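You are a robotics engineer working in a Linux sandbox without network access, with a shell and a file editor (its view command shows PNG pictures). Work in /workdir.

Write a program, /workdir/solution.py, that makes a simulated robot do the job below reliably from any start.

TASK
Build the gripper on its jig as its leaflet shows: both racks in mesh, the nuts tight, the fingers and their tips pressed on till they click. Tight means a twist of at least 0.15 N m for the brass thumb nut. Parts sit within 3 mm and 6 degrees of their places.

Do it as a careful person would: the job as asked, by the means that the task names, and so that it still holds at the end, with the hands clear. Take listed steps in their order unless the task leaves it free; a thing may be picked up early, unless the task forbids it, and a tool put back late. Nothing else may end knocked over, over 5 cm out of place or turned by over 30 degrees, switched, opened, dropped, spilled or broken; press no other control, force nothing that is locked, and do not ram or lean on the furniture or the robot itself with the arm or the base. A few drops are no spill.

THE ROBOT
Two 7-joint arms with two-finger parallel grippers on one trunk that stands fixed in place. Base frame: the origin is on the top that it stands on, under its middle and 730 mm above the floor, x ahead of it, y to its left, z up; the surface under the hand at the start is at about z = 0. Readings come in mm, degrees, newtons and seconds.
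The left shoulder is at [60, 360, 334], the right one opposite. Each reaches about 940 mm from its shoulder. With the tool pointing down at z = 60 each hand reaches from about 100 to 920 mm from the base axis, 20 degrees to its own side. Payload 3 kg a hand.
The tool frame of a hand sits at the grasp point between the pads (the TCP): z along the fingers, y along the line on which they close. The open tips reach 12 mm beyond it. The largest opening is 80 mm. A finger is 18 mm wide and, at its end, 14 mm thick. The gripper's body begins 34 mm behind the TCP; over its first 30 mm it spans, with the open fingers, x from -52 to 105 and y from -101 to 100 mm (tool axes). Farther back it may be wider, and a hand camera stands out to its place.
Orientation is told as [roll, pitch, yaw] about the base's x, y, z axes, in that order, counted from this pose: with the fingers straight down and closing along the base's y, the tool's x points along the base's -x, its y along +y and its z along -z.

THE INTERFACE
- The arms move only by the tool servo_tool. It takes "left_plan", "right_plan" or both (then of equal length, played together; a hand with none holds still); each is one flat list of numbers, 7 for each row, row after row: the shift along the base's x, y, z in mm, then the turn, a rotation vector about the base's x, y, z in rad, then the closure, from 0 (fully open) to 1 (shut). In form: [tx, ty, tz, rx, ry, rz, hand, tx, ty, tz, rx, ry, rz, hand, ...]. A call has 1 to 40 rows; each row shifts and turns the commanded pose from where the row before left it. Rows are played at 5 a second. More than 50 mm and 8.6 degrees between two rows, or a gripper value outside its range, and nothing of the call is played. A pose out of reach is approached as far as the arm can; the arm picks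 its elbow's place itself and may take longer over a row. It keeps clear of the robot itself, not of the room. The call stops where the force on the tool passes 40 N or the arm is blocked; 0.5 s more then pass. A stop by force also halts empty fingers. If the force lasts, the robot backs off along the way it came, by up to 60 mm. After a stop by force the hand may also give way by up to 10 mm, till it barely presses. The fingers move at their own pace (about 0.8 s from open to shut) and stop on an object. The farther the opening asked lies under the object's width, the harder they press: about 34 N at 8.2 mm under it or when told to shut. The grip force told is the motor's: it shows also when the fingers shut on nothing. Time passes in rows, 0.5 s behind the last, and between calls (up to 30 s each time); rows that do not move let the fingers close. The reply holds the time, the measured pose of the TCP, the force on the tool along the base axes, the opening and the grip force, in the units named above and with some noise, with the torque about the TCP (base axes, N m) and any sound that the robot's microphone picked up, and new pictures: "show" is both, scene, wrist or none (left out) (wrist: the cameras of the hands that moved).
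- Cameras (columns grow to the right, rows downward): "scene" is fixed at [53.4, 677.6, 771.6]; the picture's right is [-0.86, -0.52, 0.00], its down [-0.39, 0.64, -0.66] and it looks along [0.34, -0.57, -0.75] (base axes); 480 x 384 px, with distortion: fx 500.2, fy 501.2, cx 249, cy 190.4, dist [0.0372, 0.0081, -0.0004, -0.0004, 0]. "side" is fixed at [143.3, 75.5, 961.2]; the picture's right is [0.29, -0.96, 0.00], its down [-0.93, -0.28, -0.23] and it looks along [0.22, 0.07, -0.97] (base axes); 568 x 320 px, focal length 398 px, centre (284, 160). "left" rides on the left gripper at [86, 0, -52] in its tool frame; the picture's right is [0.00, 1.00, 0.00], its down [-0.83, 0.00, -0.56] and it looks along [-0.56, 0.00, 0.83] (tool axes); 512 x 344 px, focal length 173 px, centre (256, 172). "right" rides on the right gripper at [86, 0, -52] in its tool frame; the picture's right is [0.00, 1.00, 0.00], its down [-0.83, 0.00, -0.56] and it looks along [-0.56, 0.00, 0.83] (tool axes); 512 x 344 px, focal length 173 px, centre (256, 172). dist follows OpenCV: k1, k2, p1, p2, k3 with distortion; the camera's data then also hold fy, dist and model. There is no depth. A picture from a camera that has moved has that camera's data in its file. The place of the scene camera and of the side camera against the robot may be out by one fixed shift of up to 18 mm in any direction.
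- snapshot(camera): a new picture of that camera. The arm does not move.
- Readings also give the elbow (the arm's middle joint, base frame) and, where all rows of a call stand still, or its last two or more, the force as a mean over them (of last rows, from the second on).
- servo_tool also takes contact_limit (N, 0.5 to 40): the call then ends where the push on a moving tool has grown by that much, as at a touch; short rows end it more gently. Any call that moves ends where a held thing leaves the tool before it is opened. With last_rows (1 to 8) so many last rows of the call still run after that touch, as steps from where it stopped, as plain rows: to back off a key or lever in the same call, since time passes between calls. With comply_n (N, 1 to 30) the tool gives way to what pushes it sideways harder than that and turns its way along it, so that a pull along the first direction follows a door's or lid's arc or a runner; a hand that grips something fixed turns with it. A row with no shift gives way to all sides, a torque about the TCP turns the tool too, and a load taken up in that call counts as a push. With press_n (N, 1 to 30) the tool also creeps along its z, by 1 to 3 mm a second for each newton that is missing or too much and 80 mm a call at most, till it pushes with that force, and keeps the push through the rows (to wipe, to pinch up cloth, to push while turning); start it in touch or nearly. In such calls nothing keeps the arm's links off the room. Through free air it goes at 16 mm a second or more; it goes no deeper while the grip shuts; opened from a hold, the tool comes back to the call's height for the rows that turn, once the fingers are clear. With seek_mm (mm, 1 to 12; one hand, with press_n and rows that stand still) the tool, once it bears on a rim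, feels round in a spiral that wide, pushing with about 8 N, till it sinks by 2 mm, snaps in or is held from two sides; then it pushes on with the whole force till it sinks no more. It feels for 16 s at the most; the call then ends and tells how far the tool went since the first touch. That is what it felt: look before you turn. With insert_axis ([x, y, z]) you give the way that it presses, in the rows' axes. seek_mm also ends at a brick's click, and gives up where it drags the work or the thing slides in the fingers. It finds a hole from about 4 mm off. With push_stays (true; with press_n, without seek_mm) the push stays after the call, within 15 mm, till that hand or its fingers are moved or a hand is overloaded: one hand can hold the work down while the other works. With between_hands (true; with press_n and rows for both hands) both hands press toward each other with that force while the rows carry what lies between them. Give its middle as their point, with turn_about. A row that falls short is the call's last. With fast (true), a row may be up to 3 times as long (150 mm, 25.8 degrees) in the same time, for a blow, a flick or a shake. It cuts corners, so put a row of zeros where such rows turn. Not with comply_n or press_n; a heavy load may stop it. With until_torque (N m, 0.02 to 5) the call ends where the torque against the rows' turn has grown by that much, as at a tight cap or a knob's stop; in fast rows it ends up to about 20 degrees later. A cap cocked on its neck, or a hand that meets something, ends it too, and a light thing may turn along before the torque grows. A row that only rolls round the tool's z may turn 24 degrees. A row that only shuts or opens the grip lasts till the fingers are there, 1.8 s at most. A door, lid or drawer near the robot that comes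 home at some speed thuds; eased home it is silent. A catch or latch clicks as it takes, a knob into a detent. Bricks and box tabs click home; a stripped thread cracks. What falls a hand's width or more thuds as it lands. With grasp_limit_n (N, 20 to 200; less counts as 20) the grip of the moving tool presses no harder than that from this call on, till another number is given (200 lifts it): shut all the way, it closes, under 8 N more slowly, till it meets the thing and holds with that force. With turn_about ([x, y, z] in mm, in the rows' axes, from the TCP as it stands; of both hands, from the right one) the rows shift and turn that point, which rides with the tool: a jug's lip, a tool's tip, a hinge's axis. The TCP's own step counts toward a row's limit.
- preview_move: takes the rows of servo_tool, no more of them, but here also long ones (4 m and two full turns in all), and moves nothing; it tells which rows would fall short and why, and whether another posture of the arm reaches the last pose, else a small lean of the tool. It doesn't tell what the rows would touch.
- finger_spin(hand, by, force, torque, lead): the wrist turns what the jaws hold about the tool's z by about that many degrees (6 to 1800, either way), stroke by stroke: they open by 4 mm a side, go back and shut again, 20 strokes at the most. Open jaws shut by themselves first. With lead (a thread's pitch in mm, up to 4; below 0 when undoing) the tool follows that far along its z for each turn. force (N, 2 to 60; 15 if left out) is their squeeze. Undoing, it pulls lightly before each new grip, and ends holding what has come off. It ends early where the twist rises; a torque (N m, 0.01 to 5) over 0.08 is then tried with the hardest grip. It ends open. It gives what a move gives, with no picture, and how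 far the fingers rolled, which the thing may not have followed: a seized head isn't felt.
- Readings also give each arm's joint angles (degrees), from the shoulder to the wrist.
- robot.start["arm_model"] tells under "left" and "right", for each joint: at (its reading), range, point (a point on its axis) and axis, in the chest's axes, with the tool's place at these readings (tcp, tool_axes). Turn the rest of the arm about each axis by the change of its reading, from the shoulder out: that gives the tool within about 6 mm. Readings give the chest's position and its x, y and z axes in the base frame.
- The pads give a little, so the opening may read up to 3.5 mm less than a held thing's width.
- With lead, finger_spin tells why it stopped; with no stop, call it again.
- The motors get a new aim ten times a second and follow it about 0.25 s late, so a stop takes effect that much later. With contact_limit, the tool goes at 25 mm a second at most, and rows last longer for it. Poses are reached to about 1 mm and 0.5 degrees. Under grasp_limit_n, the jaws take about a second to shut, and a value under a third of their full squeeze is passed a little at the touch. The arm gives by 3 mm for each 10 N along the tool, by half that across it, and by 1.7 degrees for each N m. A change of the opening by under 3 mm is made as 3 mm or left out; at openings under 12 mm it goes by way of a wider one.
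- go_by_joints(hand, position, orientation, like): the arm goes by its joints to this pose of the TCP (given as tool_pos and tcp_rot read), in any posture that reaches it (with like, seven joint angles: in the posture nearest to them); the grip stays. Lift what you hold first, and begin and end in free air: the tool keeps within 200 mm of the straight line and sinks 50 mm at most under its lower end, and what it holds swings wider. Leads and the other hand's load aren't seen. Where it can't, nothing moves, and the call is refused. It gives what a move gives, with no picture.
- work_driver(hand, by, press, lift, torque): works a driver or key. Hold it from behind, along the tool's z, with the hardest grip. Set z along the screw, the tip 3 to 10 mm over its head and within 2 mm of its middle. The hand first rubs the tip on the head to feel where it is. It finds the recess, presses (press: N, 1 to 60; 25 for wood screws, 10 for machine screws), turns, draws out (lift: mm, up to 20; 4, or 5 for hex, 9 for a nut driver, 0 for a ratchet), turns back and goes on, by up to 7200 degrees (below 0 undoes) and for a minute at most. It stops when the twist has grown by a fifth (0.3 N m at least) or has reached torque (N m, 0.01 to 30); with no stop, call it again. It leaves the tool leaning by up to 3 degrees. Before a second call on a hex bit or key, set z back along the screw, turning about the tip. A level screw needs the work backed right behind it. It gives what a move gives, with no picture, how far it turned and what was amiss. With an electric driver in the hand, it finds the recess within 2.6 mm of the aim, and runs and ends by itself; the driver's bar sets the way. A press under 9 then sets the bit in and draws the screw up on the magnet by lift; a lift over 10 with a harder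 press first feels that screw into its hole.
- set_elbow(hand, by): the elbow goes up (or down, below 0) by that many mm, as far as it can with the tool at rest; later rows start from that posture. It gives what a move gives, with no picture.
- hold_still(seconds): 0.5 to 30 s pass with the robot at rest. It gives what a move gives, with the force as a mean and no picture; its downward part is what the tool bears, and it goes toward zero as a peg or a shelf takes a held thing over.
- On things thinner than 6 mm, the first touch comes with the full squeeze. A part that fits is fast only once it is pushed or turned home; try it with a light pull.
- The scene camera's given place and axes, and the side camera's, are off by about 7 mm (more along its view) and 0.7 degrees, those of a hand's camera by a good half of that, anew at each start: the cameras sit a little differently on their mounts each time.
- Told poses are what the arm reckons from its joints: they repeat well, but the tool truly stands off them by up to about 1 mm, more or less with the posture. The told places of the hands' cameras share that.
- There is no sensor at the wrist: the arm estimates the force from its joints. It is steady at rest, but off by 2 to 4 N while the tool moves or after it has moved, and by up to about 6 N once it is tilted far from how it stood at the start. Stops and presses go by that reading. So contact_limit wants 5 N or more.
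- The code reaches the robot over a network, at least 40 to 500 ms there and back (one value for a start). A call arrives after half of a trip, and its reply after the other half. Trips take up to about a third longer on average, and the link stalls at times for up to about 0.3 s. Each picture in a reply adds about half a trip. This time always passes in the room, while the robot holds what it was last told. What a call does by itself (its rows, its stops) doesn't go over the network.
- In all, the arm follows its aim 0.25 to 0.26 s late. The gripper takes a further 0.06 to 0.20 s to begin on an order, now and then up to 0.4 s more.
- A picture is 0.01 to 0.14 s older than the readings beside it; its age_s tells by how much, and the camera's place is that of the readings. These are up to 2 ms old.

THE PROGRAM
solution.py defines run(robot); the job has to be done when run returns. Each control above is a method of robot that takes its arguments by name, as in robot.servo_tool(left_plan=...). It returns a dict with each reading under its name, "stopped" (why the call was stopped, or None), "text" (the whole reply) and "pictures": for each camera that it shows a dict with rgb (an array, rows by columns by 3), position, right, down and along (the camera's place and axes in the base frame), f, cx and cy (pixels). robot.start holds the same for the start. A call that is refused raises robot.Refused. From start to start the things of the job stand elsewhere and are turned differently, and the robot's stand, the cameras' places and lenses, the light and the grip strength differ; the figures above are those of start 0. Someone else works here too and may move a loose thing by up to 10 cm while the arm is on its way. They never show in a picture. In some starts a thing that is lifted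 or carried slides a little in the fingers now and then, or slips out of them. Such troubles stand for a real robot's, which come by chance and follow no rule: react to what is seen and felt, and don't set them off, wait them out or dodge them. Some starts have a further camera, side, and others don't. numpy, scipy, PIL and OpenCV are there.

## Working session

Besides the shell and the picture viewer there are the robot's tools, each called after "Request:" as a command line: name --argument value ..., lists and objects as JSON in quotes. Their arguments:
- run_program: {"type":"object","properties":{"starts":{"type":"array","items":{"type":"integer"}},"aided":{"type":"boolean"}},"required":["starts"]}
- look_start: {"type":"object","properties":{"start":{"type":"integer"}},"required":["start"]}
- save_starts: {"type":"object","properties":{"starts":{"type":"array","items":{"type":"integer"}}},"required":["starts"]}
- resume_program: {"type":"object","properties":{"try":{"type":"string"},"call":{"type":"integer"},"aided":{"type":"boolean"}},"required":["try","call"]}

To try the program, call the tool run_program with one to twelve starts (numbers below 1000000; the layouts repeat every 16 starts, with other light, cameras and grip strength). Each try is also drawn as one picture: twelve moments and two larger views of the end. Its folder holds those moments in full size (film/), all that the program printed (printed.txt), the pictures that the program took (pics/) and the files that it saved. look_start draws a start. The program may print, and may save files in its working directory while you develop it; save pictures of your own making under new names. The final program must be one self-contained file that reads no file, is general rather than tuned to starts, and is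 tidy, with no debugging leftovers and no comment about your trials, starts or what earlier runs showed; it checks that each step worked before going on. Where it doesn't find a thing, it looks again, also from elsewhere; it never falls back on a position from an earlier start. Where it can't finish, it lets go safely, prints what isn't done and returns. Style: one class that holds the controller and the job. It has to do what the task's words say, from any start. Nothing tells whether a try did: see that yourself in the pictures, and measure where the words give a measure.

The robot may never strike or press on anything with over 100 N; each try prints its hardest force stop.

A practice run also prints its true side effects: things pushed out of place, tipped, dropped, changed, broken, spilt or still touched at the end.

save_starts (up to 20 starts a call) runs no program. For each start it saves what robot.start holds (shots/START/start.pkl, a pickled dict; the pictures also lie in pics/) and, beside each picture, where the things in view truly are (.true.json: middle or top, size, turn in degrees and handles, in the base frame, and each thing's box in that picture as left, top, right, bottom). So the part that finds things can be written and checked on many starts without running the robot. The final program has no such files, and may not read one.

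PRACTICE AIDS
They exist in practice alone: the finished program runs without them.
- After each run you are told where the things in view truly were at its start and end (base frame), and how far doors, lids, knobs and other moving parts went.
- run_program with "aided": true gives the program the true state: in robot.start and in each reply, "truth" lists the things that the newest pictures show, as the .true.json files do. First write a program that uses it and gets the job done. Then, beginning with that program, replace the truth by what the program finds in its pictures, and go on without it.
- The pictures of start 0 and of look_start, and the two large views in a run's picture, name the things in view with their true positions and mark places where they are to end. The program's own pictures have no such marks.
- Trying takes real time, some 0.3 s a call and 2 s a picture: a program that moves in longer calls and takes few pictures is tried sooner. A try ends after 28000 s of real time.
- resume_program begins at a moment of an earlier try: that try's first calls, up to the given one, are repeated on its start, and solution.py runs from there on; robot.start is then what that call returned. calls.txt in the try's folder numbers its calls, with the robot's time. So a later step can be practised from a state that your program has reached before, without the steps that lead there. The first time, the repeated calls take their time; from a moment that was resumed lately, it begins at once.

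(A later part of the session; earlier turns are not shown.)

```bash
cd /workdir/dev; cat c_search.py d_arm.py; cat ed.py mkres.py y2.py x_heap.py ../rep.sh
```

```text
# ---------------------------------------------------------------- finding things on the green mat

LAYERS = np.arange(3.0, 64, 6)
COLOURS = ('any', 'red', 'orange', 'brass', 'dark', 'grey', 'cream')


def ramp(x, low, high):
    return np.clip((x - low) / (high - low), 0, 1)


def widened(heights, by):
    size = 2 * round(by / CELL) + 1
    return cv2.dilate(heights, cv2.getStructuringElement(cv2.MORPH_ELLIPSE, (size, size)))


def classify(view):
    """For each pixel: whether it shows the room at all, and how well it fits each of COLOURS ('any': not the mat)."""
    rgb = view.rgb.astype(np.float32) + 4
    green = (rgb[..., 1] > 1.12 * rgb[..., 0]) & (rgb[..., 1] > 1.02 * rgb[..., 2])
    red, light, blue = np.moveaxis(np.log(rgb / np.median(rgb[green] if green.any() else rgb[0], axis=0)), -1, 0)
    warm, cool = red - light, blue - light
    solid = np.maximum(ramp(np.hypot(warm - np.clip(0.2 * light, 0, 0.1), cool), 0.1, 0.2), ramp(light, -1.2, -1.6))
    plain = solid * ramp(warm, 0.7, 0.5) * ramp(cool, -0.2, -0.05)
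    rows, columns = np.mgrid[2:rgb.shape[0]:4, 2:rgb.shape[1]:4]
    far = apply(view.camera, np.c_[(np.c_[columns.ravel(), rows.ravel()] - view.centre) / view.f, np.ones(rows.size)] * 500)
    seen = cv2.erode(unhidden(view, far, view.hiders).reshape(rows.shape).astype(np.float32), np.ones((3, 3)))
    return np.dstack([solid, ramp(warm, 0.5, 0.8) * ramp(cool, -0.25, -0.05), ramp(warm, 0.6, 0.85) * ramp(cool, -0.05, -0.25),
                      ramp(warm, 0.95, 0.7) * ramp(cool, -0.1, -0.3), plain * ramp(light, 0.2, -0.3),
                      plain * ramp(light, -0.7, -0.1), plain * ramp(light, -0.8, -0.3) * ramp(cool - 0.4 * warm, 0.05, -0.03),
                      cv2.resize(seen, rgb.shape[1::-1], interpolation=cv2.INTER_NEAREST)]).astype(np.float32)


def make_volume(views, low, high):
    """What the views tell about the space over a piece of the bench: which of it is filled, and in what colour."""
    corner = MAP_CORNER + CELL * ((np.array(low, float) - MAP_CORNER) // CELL)
    shape = ((high - corner) // CELL).astype(int)
    spots = corner + CELL * (np.moveaxis(np.indices(shape), 0, -1) + 0.5)
    sums = np.zeros((len(LAYERS), *shape, len(COLOURS) + 1), np.float32)
    for view in views:
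        classes = classify(view)
        classes[..., :-1] *= classes[..., -1:]
        for layer, z in zip(sums, LAYERS):
            pixels = project(view, np.dstack([spots, np.full(shape, z)]))
            layer += sample(classes, np.clip(pixels, -9, 999)) * in_picture(view, pixels, 1)[..., None]
    count = sums[..., -1]
    filled = 1 - np.clip((count - sums[..., 0]) / np.maximum(0.3 * count, 0.9), 0, 1)
    shares = np.moveaxis(sums[..., :-1] / np.maximum(count, 0.5)[..., None], -1, 0)
    return SimpleNamespace(corner=corner, spots=spots, filled=filled, count=count, colour=dict(zip(COLOURS, filled * shares)))


def make_template(b, rest, coloured=None, spacing=2.5):
    """Points of the layers that the resting body's coloured piece fills, and points that would be seen to be empty."""
    hull = apply(rest, b.hull)
    across = [np.arange(a - 7, z + 7, spacing) for a, z in zip(hull.min(0)[:2], hull.max(0)[:2])]
    points = np.stack(np.meshgrid(*across, LAYERS[LAYERS < hull[:, 2].max() + 12]), axis=-1).reshape(-1, 3)
    local = apply(inverse(rest), points)
    depth = depth_outside(b, local)
    eyes = apply(inverse(rest), [(0, 0, 300), (170, 0, 280), (-170, 0, 280), (0, 170, 280), (0, -170, 280)])
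    missed = sum(np.isinf(first_hit(b, eye, local - eye)) for eye in eyes)
    chosen = [points[mask] for mask in (depth_outside(coloured or b, local) < -0.6, (depth > 1.5) & (depth < 7) & (missed >= 2))]
    return [some[np.random.default_rng(0).permutation(len(some))[:260]] for some in chosen]


def match(volume, template, colour, turns, spots):
    """How well the template fits at each of the spots when turned by each of the turns."""
    inside = volume.colour[colour]
    outside = (volume.filled + inside) / 2
    scores = np.zeros((len(turns), len(spots)), np.float32)
    for values, points, sign in ((inside, template[0], 1), (outside, template[1], -1)):
        for score, p in zip(scores, turns):
            cells = ((spots[:, None] + apply(p, points)[:, :2] - volume.corner) * (1 / CELL)).astype(np.int32)
            cells = np.clip(cells, 0, np.array(values.shape[1:]) - 1)
            score += sign * values[np.searchsorted(LAYERS, points[:, 2] - 1), cells[..., 0], cells[..., 1]].mean(1)
    return scores


def search(volume, template, colour, span, most):
    """The best few places for a template, well apart, as (score, pose)."""
    middle = template[0].mean(0) * [1, 1, 0]
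    template = [points - middle for points in template]
    radius = np.linalg.norm(template[0][:, :2], axis=1).mean()
    layers = np.searchsorted(LAYERS, template[0][:, 2] - 1)
    likely = np.tensordot(np.bincount(layers, minlength=len(LAYERS)) / len(layers), volume.colour[colour], 1)
    stride = int(np.clip(radius / 7, 1, 4))
    likely = cv2.GaussianBlur(likely, (0, 0), 0.4 * radius / CELL)[::stride, ::stride]
    spots = volume.spots[::stride, ::stride][likely > 0.2]
    spots = spots[np.argsort(-likely[likely > 0.2])[:6000]]
    turns = [turn(EZ, a) for a in np.arange(0, span, 12)]
    scores = match(volume, template, colour, turns, spots)
    found = []
    while len(found) < most and scores.size and scores.max() > 0.05:
        i, j = np.unravel_index(scores.argmax(), scores.shape)
        near = spots[j] + np.mgrid[-2:3, -2:3].reshape(2, -1).T * 0.6 * stride
        finer = [turn(EZ, a) @ turns[i] for a in ((0, -3, 3, -6, 6) if len(turns) > 1 else (0,))]
        fine = match(volume, template, colour, finer, near)
        k, n = np.unravel_index(fine.argmax(), fine.shape)
        found.append((fine.max(), shift(*near[n], 0) @ finer[k] @ shift(*-middle)))
        scores[:, np.linalg.norm(spots - spots[j], axis=1) < 1.5 * radius + 5] = 0
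    return found


def find_leaflet(volume, views):
    """The pose of the leaflet's stand, from the edge on which its sloping face meets the mat."""
    points = np.stack(np.meshgrid(np.arange(-19, 20, 2.0), np.arange(-232, 233, 8.0), LAYERS[0]), axis=-1).reshape(-1, 3)
    under = (points[:, 0] > 0) & (np.abs(points[:, 1]) < 210)
    fits = [fit_pose(LEAFLET.alone, place @ turn(EZ, a), views, stiffness([8, 20, 1, 0.3, 0.3, 3]), (6, 4, 3, 2), sway=1)
            for _, place in search(volume, [points[under], points[~under]], 'any', 1, 1) for a in (0, -2.5, 2.5)]
    return max(fits, key=lambda fit: fit[1])[0] if fits else None


def strange_heights(volume, known):
    """Heights of the small things on the mat that aren't on the map of known ones. Tape counts for nothing."""
    tape = cv2.morphologyEx(np.uint8(volume.colour['brass'][0] > 0.4), cv2.MORPH_OPEN, np.ones((25, 1)))
    strange = (volume.filled[0] > 0.5) & (widened(tape, 6) == 0) & (widened(known, 8) == 0)
    _, labels, boxes, _ = cv2.connectedComponentsWithStats(cv2.morphologyEx(np.uint8(strange), cv2.MORPH_OPEN, np.ones((5, 5))))
    small = (boxes[:, 2:4].max(1) * CELL < 150)[labels] & (labels > 0)
    return small * np.minimum(6 * np.cumprod(volume.filled > 0.5, axis=0).sum(0), 30)


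def hollowness(view, p, hiders):
    """How much of a dark patch within a rim shows where a tip at p has its socket; None if that is out of sight."""
    x, y = np.mgrid[-11:11.1:0.5, -16:16.1:0.5]
    points, face = apply(p, np.dstack([x, y, 0 * x])), (np.abs(x) < 6) & (np.abs(y) < 11)
    pixels = project(view, points)
    if unit(p[:3, 3] - view.camera[:3, 3]) @ p[:3, 2] < 0.45 or not in_picture(view, pixels).all():
        return None
    if not unhidden(view, points[face][::7], [*view.hiders, *hiders]).all():
        return None
    orange = sample(view.rgb.astype(np.float32), pixels, cv2.INTER_CUBIC) @ [1, -1, 0]
    orange = cv2.GaussianBlur(np.maximum(orange, 0), (0, 0), 0.7) + 4
    rim = np.min([np.rot90(np.maximum.accumulate(np.rot90(orange, k)), -k) for k in range(4)], axis=0)
    return np.mean(1 - orange[face] / rim[face])


def tooth_turn(views, p):
    """By how many degrees the pinion's teeth are turned against the pose p."""
    angles, radii = np.meshgrid(np.radians(np.arange(0, 360, 2)), (9, 10, 11))
    points = apply(p, np.dstack([radii * np.cos(angles), radii * np.sin(angles), np.full(radii.shape, 5)]))
    waves = 0
    for view in views:
        classes = sample(classify(view), project(view, points))
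        waves += np.sum((classes[..., 0] - classes[..., 0].mean()) * classes[..., -1] * np.exp(10j * (angles - np.pi / 10)))
    return np.degrees(np.angle(waves)) / 10


# ---------------------------------------------------------------- the arm

def make_arm(model, chest):
    axes = np.array(model['axis'], float)
    limits = np.radians(model['range'])
    return SimpleNamespace(at=np.radians(model['at']), low=limits[:, 0], high=limits[:, 1], axes=unit(axes),
                           points=np.array(model['point']) + chest,
                           tool=pose(np.array(model['tcp']) + chest, np.array(model['tool_axes']).T))


def forward(arm, joints):
    """For rows of joint angles: a point on each joint's axis, the axes, and the tool's pose."""
    chain = np.tile(np.eye(4), (len(joints), 1, 1))
    points, axes = np.zeros((2, len(joints), 7, 3))
    for i, (point, axis) in enumerate(zip(arm.points, arm.axes)):
        points[:, i], axes[:, i] = chain[:, :3, :3] @ point + chain[:, :3, 3], chain[:, :3, :3] @ axis
        angle = (joints[:, i] - arm.at[i])[:, None, None]
        cross = np.cross(np.eye(3), axis)
        link = np.tile(np.eye(4), (len(joints), 1, 1))
        link[:, :3, :3] += np.sin(angle) * cross + (1 - np.cos(angle)) * (cross @ cross)
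        link[:, :3, 3] = point - link[:, :3, :3] @ point
        chain = chain @ link
    return points, axes, chain @ arm.tool


def solve(arm, goals, joints, rounds=25):
    """Joint angles near the given ones that reach the goals, and whether they do."""
    joints, margin = np.array(joints, float), np.radians(4)
    for _ in range(rounds + 1):
        points, axes, tools = forward(arm, joints)
        twist = Rotation.from_matrix(goals[:, :3, :3] @ tools[:, :3, :3].transpose(0, 2, 1)).as_rotvec()
        error = np.c_[(goals[:, :3, 3] - tools[:, :3, 3]) / 300, twist]
        size = np.linalg.norm(error, axis=1, keepdims=True)
        if size.max() < 1e-3:
            break
        jacobian = np.concatenate([np.cross(axes, tools[:, None, :3, 3] - points) / 300, axes], axis=2)
        solver = jacobian @ np.linalg.inv(jacobian.transpose(0, 2, 1) @ jacobian + 2e-3 * np.eye(6))
        relax = -0.15 * joints * [0, 0, 1, 0, 0.3, 0, 0] * np.minimum(size * 10, 1)
        error = error * np.minimum(1, 0.5 / (size + 1e-9)) - np.einsum('nij,ni->nj', jacobian, relax)
        joints = np.clip(joints + relax + np.einsum('nij,nj->ni', solver, error), arm.low + margin, arm.high - margin)
    return joints, size[:, 0] < 0.01


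def postures(arm, goals):
    """The plain elbow-up posture for each goal, and whether it reaches it."""
    wrist = goals[:, :3, 3] - 200 * goals[:, :3, 2] - arm.points[0]
    joints = np.tile(np.radians([0, 15, 0, 120, 0, 45, 0]), (len(goals), 1))
    bearing, (x, y, z) = np.arctan2(wrist[:, 1], wrist[:, 0]), goals[:, :3, 2].T
    ahead, aside = x * np.cos(bearing) + y * np.sin(bearing), y * np.cos(bearing) - x * np.sin(bearing)
    joints[:, [0, 4]] = np.c_[bearing, np.arctan2(aside, np.maximum(-0.7 * (ahead + z), 0.15))] * np.sign(arm.axes[0, 2])
    _, axes, tools = forward(arm, joints)
    twist = Rotation.from_matrix(goals[:, :3, :3] @ tools[:, :3, :3].transpose(0, 2, 1)).as_quat()
    middle = (arm.low[6] + arm.high[6]) / 2
    spin = 2 * np.arctan2(np.sum(twist[:, :3] * axes[:, 6], axis=1), twist[:, 3])
    joints[:, 6] = np.clip((spin - middle + np.pi) % (2 * np.pi) - np.pi + middle, arm.low[6], arm.high[6])
    return solve(arm, goals, joints, 40)


def line(a, b, step=40.0, degrees=8.0):
    """Evenly spaced poses from a (left out) to b."""
    change = difference(a, b)
    count = int(max(np.linalg.norm(change[:3]) / step, np.degrees(np.linalg.norm(change[3:])) / degrees) - 1e-6) + 1
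    return [nudged(a, change * (i + 1) / count) for i in range(count)]


def raised(p, height):
    return shift(0, 0, height) @ p


def plan_rows(start, path, closure):
    return [float(x) for a, b in zip([start] + path, path) for x in (*difference(a, b), closure)]


def box_surface(low, high, spacing):
    """Points all over the faces of a box."""
    axes = [np.linspace(a, b, int((b - a) / spacing + 0.999) + 1) for a, b in zip(low, high)]
    points = np.stack(np.meshgrid(*axes), axis=-1).reshape(-1, 3)
    return points[(np.isclose(points, low) | np.isclose(points, high)).any(1)]


@lru_cache(maxsize=None)
def hand_points(*openings):
    """Points on the two fingers at each of the openings and on the rest of the hand, in tool axes."""
    finger = np.concatenate([box_surface(*corners, 5) + [0, opening / 2, 0] for corners in FINGER_BOXES for opening in openings])
    return np.concatenate([finger, finger * [1, -1, 1]] + [box_surface(*corners, 5 if i == 0 else 8) for i, corners in enumerate(HAND_BOXES)])


# ---------------------------------------------------------------- the bench as a map of heights

def draw(heights, b, p, margin=0.0):
    """Raises the map to the top of the body, grown by the margin."""
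    for planes, corners in b.pieces:
        corners = apply(p, corners)[:, :2]
        (i0, j0), (i1, j1) = (np.clip((end - MAP_CORNER) // CELL + more, 0, heights.shape).astype(int)
                              for end, more in ((corners.min(0) - 2 * margin, 0), (corners.max(0) + 2 * margin, 1)))
        normals = planes[:, :3] @ p[:3, :3].T
        normals[np.abs(normals[:, 2]) < 1e-6, 2] = 1e-6
        spots = MAP_CORNER + CELL * (np.moveaxis(np.mgrid[i0:i1, j0:j1], 0, -1) + 0.5)
        level = (margin - planes[:, 3] + normals @ p[:3, 3] - spots @ normals[:, :2].T) / normals[:, 2]
        top, bottom = level[..., normals[:, 2] > 0].min(-1), level[..., normals[:, 2] < 0].max(-1)
        heights[i0:i1, j0:j1] = np.maximum(heights[i0:i1, j0:j1], np.where(top >= bottom, top, 0))


def rolled(heights):
    """How high the middle of a ball as thick as the wrist has to keep over the map."""
    across = np.hypot(*np.mgrid[-7:8, -7:8]) * 5 * CELL
    ball = np.sqrt(np.maximum(WRIST_RADIUS ** 2 - across ** 2, 0))
    coarse = grey_dilation(widened(heights, 8)[2::5, 2::5], footprint=across < WRIST_RADIUS, structure=ball)
    return np.kron(coarse, np.ones((5, 5), np.float32))


@lru_cache(maxsize=None)
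def trunk_maps():
    heights = np.zeros(MAP_SIZE, np.float32)
    draw(heights, TRUNK, np.eye(4), 3)
    return heights, rolled(heights)


def make_relief(heights):
    """The map with the robot's trunk, as it is and widened, and for the wrist without the trunk, which the arm avoids."""
    bare = np.maximum(heights, trunk_maps()[0])
    return SimpleNamespace(bare=bare, tight=widened(bare, 4), wide=widened(bare, 10), wrist=rolled(heights))


def headroom(heights, points):
    cells = np.clip((points[..., :2] - MAP_CORNER) * (1 / CELL), 0, np.array(heights.shape) - 1).astype(np.int32)
    return points[..., 2] - heights[cells[..., 0], cells[..., 1]]


def clearance(heights, tools, points):
    """For each tool pose, how high the points that ride with it keep over the map."""
    return np.concatenate([headroom(heights, points @ some[:, :3, :3].transpose(0, 2, 1) + some[:, None, :3, 3]).min(1)
                           for some in np.array_split(tools, len(tools) // 200 + 1)])


def wrist_clearance(heights, arm, joints):
    """For each posture, how high wrist and forearm keep over the map. A nearly straight wrist may swing far round the tool."""
    points, axes, tools = forward(arm, joints)
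    axes *= np.sign(arm.axes[0, 2])
    tip, along, middle, aside = tools[:, :3, 3], tools[:, :3, 2], points[:, 5], 75 * axes[:, 5]
    balls = [tip - depth * along for depth in (150, 215)] + [middle, middle + aside]
    balls += [middle - back * axes[:, 4] + share * aside for back, share in ((70, 0.9), (140, 0.6), (210, 0.2), (290, 0))]
    swing = along * np.radians(110) * ramp(np.degrees(np.abs(joints[:, 5:6])), 45, 10)
    balls += [tip + Rotation.from_rotvec(share * swing).apply(middle - tip) for share in (-1, -0.5, 0.5, 1)]
    return headroom(heights, np.stack(balls, axis=1)).min(1)


def strain(joints):
    """How awkward each posture is: 0 when easy, 1 or more when the arm may not get there."""
    _, shoulder, swing, elbow, _, wrist, spin = np.degrees(joints).T
    return np.max([0 * elbow, (elbow - 150) / 19, (55 - elbow) / 30, (20 - wrist) / 42, (wrist - 120) / 50,
                   (np.abs(spin + 45) - 130) / 27, (np.abs(swing) - 30) / 50, (shoulder - 75) / 20], axis=0)


def upper_hull(values):
    """The lowest row of values, bent only downward, that lies nowhere under the given ones."""
    count = len(values)
    corners = np.r_[np.c_[np.arange(count), values], [[0, values.min() - 1], [count - 1, values.min() - 1]]]
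    kept = np.union1d(ConvexHull(corners).vertices, [0, count - 1])
    kept = kept[kept < count]
    return np.interp(np.arange(count), kept, values[kept])


def lowest(poses, points):
    """For each pose, the height of the lowest of the points that ride with it."""
    return (poses[..., 2, :3] @ points[ConvexHull(points).vertices].T).min(-1) + poses[..., 2, 3]


def crowding(relief, tools, opening, floor):
    """For each tool pose: 0 with plenty of room round the hand, more with little, inf if it would touch anything."""
    points, result = hand_points(opening), np.full(len(tools), np.inf)
    some = np.flatnonzero((tools[:, 2, 2] < -0.15) & (np.abs(tools[:, 2, 1]) < 0.3))
    some = some[lowest(tools[some], points) > floor + SKIM]
    for heights, sparse in ((relief.bare, points[::23]), (relief.bare, points[points[:, 2] > -45]), (relief.tight, points[points[:, 2] < -40])):
        some = some[clearance(heights, tools[some], sparse) > 0.3]
    result[some] = sum(0.7 * (clearance(heights, tools[some], points[::3]) < 0.3) for heights in (relief.tight, relief.wide))
    return result


def awkwardness(arm, relief, tools, lift):
    """For each tool pose: how hard the arm finds it, there and `lift` mm higher; inf if it can't get there."""
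    if not len(tools):
        return np.zeros(0)
    joints, reached = postures(arm, tools)
    above, also = solve(arm, raised(tools, lift), joints, 8)
    worst, room = np.maximum(strain(joints), strain(above)), wrist_clearance(relief.wrist, arm, joints)
    costs = 1.5 * worst ** 2 + ramp(room, 25, 0) + 1.2 * (wrist_clearance(trunk_maps()[1], arm, joints) < 0)
    return np.where(reached & also & (worst < 1) & (room > 0), costs, np.inf)


def lean_of(tools):
    return np.degrees(np.arccos(np.clip(-tools[..., 2, 2], -1, 1)))
def sub(f, a, b):
    s = open(f).read()
    assert s.count(a) == 1, (f, s.count(a), a)
    open(f, 'w').write(s.replace(a, b))
def method(f, name, new):
    import re
    s = open(f).read()
    m = re.search(r'^    def %s\(.*?(?=^    def |^    # ---|^def |\Z)' % name, s, re.S | re.M)
    assert m, name
    open(f, 'w').write(s[:m.start()] + (new.strip('\n') + '\n\n' if new else '') + s[m.end():])
def func(f, name, new):
    import re
    s = open(f).read()
    m = re.search(r'^def %s\(.*?(?=^\S|\Z)' % name, s, re.S | re.M)
    assert m, name
    open(f, 'w').write(s[:m.start()] + (new.strip('\n') + '\n\n\n' if new else '') + s[m.end():])
# mkres.py RUN VIEW experiment.py : solution.py that restores the builder as it was at that view (its next step done if +) and runs experiment(B)
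import subprocess,zlib,base64
from t6 import *
from sv2 import load
run,n,exp=sys.argv[1],int(sys.argv[2].rstrip('+')),sys.argv[3]
d=glob.glob(f'/workdir/runs/{run}*')[0]; cache=d+'/ground.pkl'
P=[pickle.load(open(f'{d}/view_{i:03d}.pkl','rb')) for i in range(n+1)]
mounts={p['hand']:inverse(p['told'])@p['camera'] for p in P}
st=pickle.load(open(f"/workdir/shots/{int(d.split('start')[1])%16}/start.pkl",'rb'))
if not os.path.exists(cache):
    B=GripperBuilder(SimpleNamespace(start=st,Refused=Trouble)); vs=[load(run,i) for i in range(8)]
    for v in vs: v.camera=v.told@mounts['left']
    B.find_jig(vs); V=B.bench_volume(vs); B.find_parts(V,vs); B.map_bench(V,vs); pickle.dump((B.ground,B.mat),open(cache,'wb'))
ground,mat=pickle.load(open(cache,'rb'))
mounts={h:m for h,m in mounts.items() if not np.allclose(m,np.eye(4))}
start={k:st[k] for k in st if k not in('pictures','truth')}; start['pictures']={'left':{k:v for k,v in st['pictures']['left'].items() if k!='rgb'}}
state=dict(start=start,ground=ground,mat=mat,mounts=mounts,things=P[n]['things'],held=P[n]['held'],hand=P[n]['hand'],opening=P[n]['opening'],done=sys.argv[2].endswith('+'))
blob=base64.b64encode(zlib.compress(pickle.dumps(state))).decode()
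subprocess.run(['./build.sh','e_motion.py','f_job.py','x_debug.py'])
open('../solution.py','a').write(f"\nBLOB='{blob}'\n"+open('x_resume.py').read()+open(exp).read())
def experiment(B):
    B.survey = lambda: None
    B.make_room = lambda: True
    work = B.work_on
    B.work_on = lambda name, *a: name in B.built or work(name, *a)
    B.build()


# data collection: build the first N steps, then drop parts on the assembly and look round
def heap(B, N, names):
    rng = np.random.default_rng(N)
    B.survey()
    for step in B.steps[:N]: B.persist(lambda: B.work_on(*step), 5)
    jig = B.built['jig'].pose
    for name in names:
        try:
            _, kind, seat, offset = next(s for s in B.steps if s[1].name == name and s[0] not in B.built)
            part = next(p for p in B.loose if p.kind is kind and p.pose is not None)
            goal = B.places()[_]
            for plan in B.plans(part, goal):
                if B.take(part, plan): break
            else: continue
            top = max(apply(p, b.hull)[:, 2].max() for b, p in B.things())
            for tries in range(12):
                spot = np.r_[jig[:2, 3] + rng.uniform(-1, 1, 2) * [28, 40], 0]
                now = B.tool() @ B.held.pose
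                place = turn(EZ, rng.uniform(-60, 60)) @ pose(rotation=now[:3, :3])
                place = shift(*(spot - apply(place, kind.centre) * [1, 1, 0])) @ place
                place = raised(place, top + 30 - apply(place, kind.body.hull)[:, 2].min())
                if B.travel(place @ inverse(B.held.pose)): break
            B.lower(25, 3)
            B.held = None; B.set_opening(80); B.move(raised(B.aim, 60))
            views = list(B.look_at(apply(B.built['jig'].pose, (0, 0, 70)), [(180, 40, 200), (270, 40, 200), (90, 40, 200), (0, 20, 200), (225, 15, 190)]))
            log('HEAP', name, ','.join(str(v.n) for v in views), [(t['centre'], t['tilt']) for t in B.robot.truth if t['name'] == CENTRE[name][0]], jig[:2, 3])
        except Trouble as t:
            log('trouble', t); B.back_out()
def run(robot):
    spy = Spy(robot); spy.B = B = G(spy)
    k = int(robot.start['pictures']['left']['rgb'].sum()) % 3
    N, names = [(1, ['pinion', 'rack', 'nut', 'tip', 'finger', 'guide', 'housing']), (3, ['pinion', 'rack', 'nut', 'tip', 'finger', 'nut', 'rack', 'tip', 'cover']), (7, ['nut', 'tip', 'finger', 'nut', 'tip', 'finger'])][k]
    log('CASE', k)
    try: heap(B, N, names)
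    except Exception: log(traceback.format_exc()); print(traceback.format_exc()[-500:])
#!/bin/sh
# rep.sh RUNPREFIX : troubles of each run
for d in /workdir/runs/$1*; do echo "== $(basename $d) done $(grep -c ^DONE $d/log.txt) $(grep ^DONE $d/log.txt | tail -1 | grep -o 't=.*')"; grep -E "^(PRINT|DROP |Traceback|  lose|  rest|  FLIP|.*Error)|passed its limit|heard: pop|ROUGH|out of reach" $d/log.txt | sed 's/PRINT Trying again://; s/agreed//; s/  */ /g' | cut -c1-${W:-130} | uniq | head -${N:-16}; done
```

```bash
cd /workdir; N=14 ./rep.sh 028; grep -n "^DONE" runs/028_start55/log.txt | tail -2; grep -n -B12 -m1 "  lose" runs/028_start55/log.txt | cut -c1-200; cat dev/x_resume.py
```

```text
== 028_start55 done 1 t=154.7 cpu=25
 the housing has slid in the fingers. v31 0.89
 lose housing [350. 176. 178.] from jig [3. 1.]
 no housing was found. v51 0.09
 no housing was found. v59 0.04
 no housing was found. v67 0.1
 no housing was found. v75 0.08
 no housing was found. v83 0.03
 no housing was found. v91 0.08
 no housing was found. v99 0.06
 no housing was found. v107 0.05
 no housing was found. v115 0.07
 no housing was found. v123 0.06
 no housing was found. v131 0.06
 no housing was found. v139 0.08
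== 028_start56 done 13 t=1843.4 cpu=143
PRINT The gripper is built. v136 0.61
== 028_start57 done 13 t=1902.4 cpu=142
 lose housing [414. 491. 99.] from jig [ 17. 167.]
 the housing slipped out of the fingers. v27 0.93
 rest housing [499. 487. 23.] [-1. -0. -0.] est-true [-0.1 0.5 -1.1] yaw 49.5/-122.0 tilt 90.0/90
 lose housing [485. 498. 37.] from jig [ 88. 173.]
 the housing slipped out of the fingers. v37 0.84
 rest housing [447. 529. -0.] [0. 0. 1.] est-true [-23.6 21.5 -62.7] yaw 138.4/142.0 tilt 0.0/126
 lose rack [451. 452. -0.] from jig [ 55. 127.]
 a rack is not where it was. v46 0.11
 rest rack [472. 439. -0.] [0. 0. 1.] est-true [-0.6 0.4 -0.2] yaw 154.6/155.0 tilt 0.0/0
 lose guide [258. 558. 70.] from jig [-139. 233.]
 the guide slipped out of the fingers. v62 0.85
 #286 z 89.9 F [-1.8, 1.4, -0.7] w 79.7 | stopped in row 25: the force on the tool passed its limit at 86 N (the readings are from
 the arm was stopped on its way. v67 0.18
 lose finger [337. 496. 60.] from jig [-60. 171.]
== 028_start58 done 6 t=461.9 cpu=43
 the cover has slid in the fingers. v65 0.19
 the cover has slid in the fingers. v72 0.18
 the cover has slid in the fingers. v79 0.19
 the cover has slid in the fingers. v86 0.17
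 the cover has slid in the fingers. v93 0.29
 the cover has slid in the fingers. v100 0.23
 the cover has slid in the fingers. v107 0.12
 the cover has slid in the fingers. v114 0.18
 the cover has slid in the fingers. v121 0.27
 the cover has slid in the fingers. v128 0.23
 the cover has slid in the fingers. v135 0.28
 lose cover [396. 125. 74.] from jig [-0. -0.]
 the cover doesn't sit in its place. v144 0.28
 no cover was found. v164 0.09
== 028_start59 done 13 t=1594.3 cpu=130
 lose housing [445. 362. -1.] from jig [ 98. 288.]
 a housing is not where it was. v26 0.0
 rest housing [350. 370. -0.] [0. 0. 1.] est-true [-0. -0.5 -0.9] yaw 98.5/98.0 tilt 0.0/0
 take True 0 ROUGH lean 30.0 w 15.4 spot [] #865
 lose finger [ 209. -114. 12.] from jig [-139. -189.]
 rest finger [223. -92. 12.] [-1. 0. -0.2] est-true [ 0.9 -0.3 -0.9] yaw -81.1/99.0 tilt 101.9/103
 the arm was stopped on its way. v126 0.81
 the fingers met something over the tip. v128 0.76
 the arm was stopped on its way. v130 0.8
 the arm was stopped on its way. v132 0.81
PRINT The gripper is built. v140 0.6
== 028_start60 done 12 t=1466.8 cpu=102
 lose tip [251. 26. -2.] from jig [-96. -49.]
 rest tip [261. 41. 7.] [-1. 0. 0.] est-true [-0.3 0. -1.3] yaw -121.1/-174.0 tilt 90.0/90
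 lose tip [251. 26. -2.] from jig [-95. -51.]
 no way to take a tip. v135 0.39
 rest tip [239. 39. 7.] [-1. 0. 0.] est-true [-0.1 -0.1 -1. ] yaw 27.6/-174.0 tilt 90.0/90
 the tip has slid in the fingers. v230 0.51
PRINT Not done: the second tip isn't fitted. v254 0.51
16:DONE motor #100 t=154.7 cpu=25
12-    sink (3, 2.5) False at [ 0.1 -0.   3.  -0.2  0.1 -0.1]
13-    sink (-3.5, 1.2) True at [-0.2 -0.   0.6 -0.2  0.1 -0.1]
14-  assembly [-0.3  0.1  0.1 -0.  -0.1  0.1] 0.85
15-  confirm True v25 [-0.2  0.2 -0.  -0.  -0.   0. ] 0.76 est-true [-0.6 -0.1 -0.5] yaw 90.1/-123.0 tilt 0.1/0
16-DONE motor #100 t=154.7 cpu=25
17-  refit housing v27 [-0.3  1.2  1.2 -0.   0.  -0.2] 0.87 est-true [ 0.1 -0.1  0.5] yaw 165.7/-14.0 tilt 0.0/0
18-  take True 0  lean 60.0 w 48.1 spot [array([337., -39.])] #120
19-  set_down [333. -41.  64.] #128
20-  refit housing v29 [ 0.5  0.6  0.9  0.  -0.  -0.3] 0.87 est-true [0.4 0.  0.4] yaw -60.3/120.0 tilt 0.0/0
21-  take True 1  lean 0.0 w 47.5 spot [] #149
22-PRINT Trying again: the housing has slid in the fingers. v31 agreed 0.89
23-   #157 z 177.5 F [1.3, 1.7, -0.3] w 28.1 | stopped in row 5: the held thing left the tool
24:  lose housing [350. 176. 178.] from jig [3. 1.]
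import zlib, base64
def run(robot):
    S = pickle.loads(zlib.decompress(base64.b64decode(BLOB)))
    B = G(SimpleNamespace(start=S['start'])); spy = Spy(robot); spy.B = B; B.robot = spy
    B.reading = robot.hold_still(seconds=0.5); B.hand = S['hand']; B.aim = B.tool(); B.closure = 1 - B.opening() / 80
    B.ground, B.mat, B.mounts = S['ground'], S['mat'], S['mounts']
    names = iter(step[0] for step in B.steps)
    for k, p, built in S['things']:
        if k == 'jig': B.built['jig'] = SimpleNamespace(body=JIG, pose=p); B.jig_as_seen = {h: p for h in SIDES}; continue
        part = next(x for x in B.loose if x.kind.name == k and x.pose is None); part.pose = p
        if built: B.built[next(names)] = B.loose.pop([x is part for x in B.loose].index(True))
    if S['done']:
        part = max(B.loose, key=lambda x: x.pose[2, 3] if x.pose is not None else -1); B.built[next(names)] = B.loose.pop([x is part for x in B.loose].index(True))
    if S['held']:
        part = next(x for x in B.loose if x.kind.name == S['held'][0] and x.pose is None); B.closure = 1.0
        B.held = SimpleNamespace(part=part, pose=S['held'][1], width=S['opening'] + 0.7, opening=S['opening'], source=None, down=EZ)
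    try: experiment(B)
    except Exception: log(traceback.format_exc()); print(traceback.format_exc()[-500:])
```

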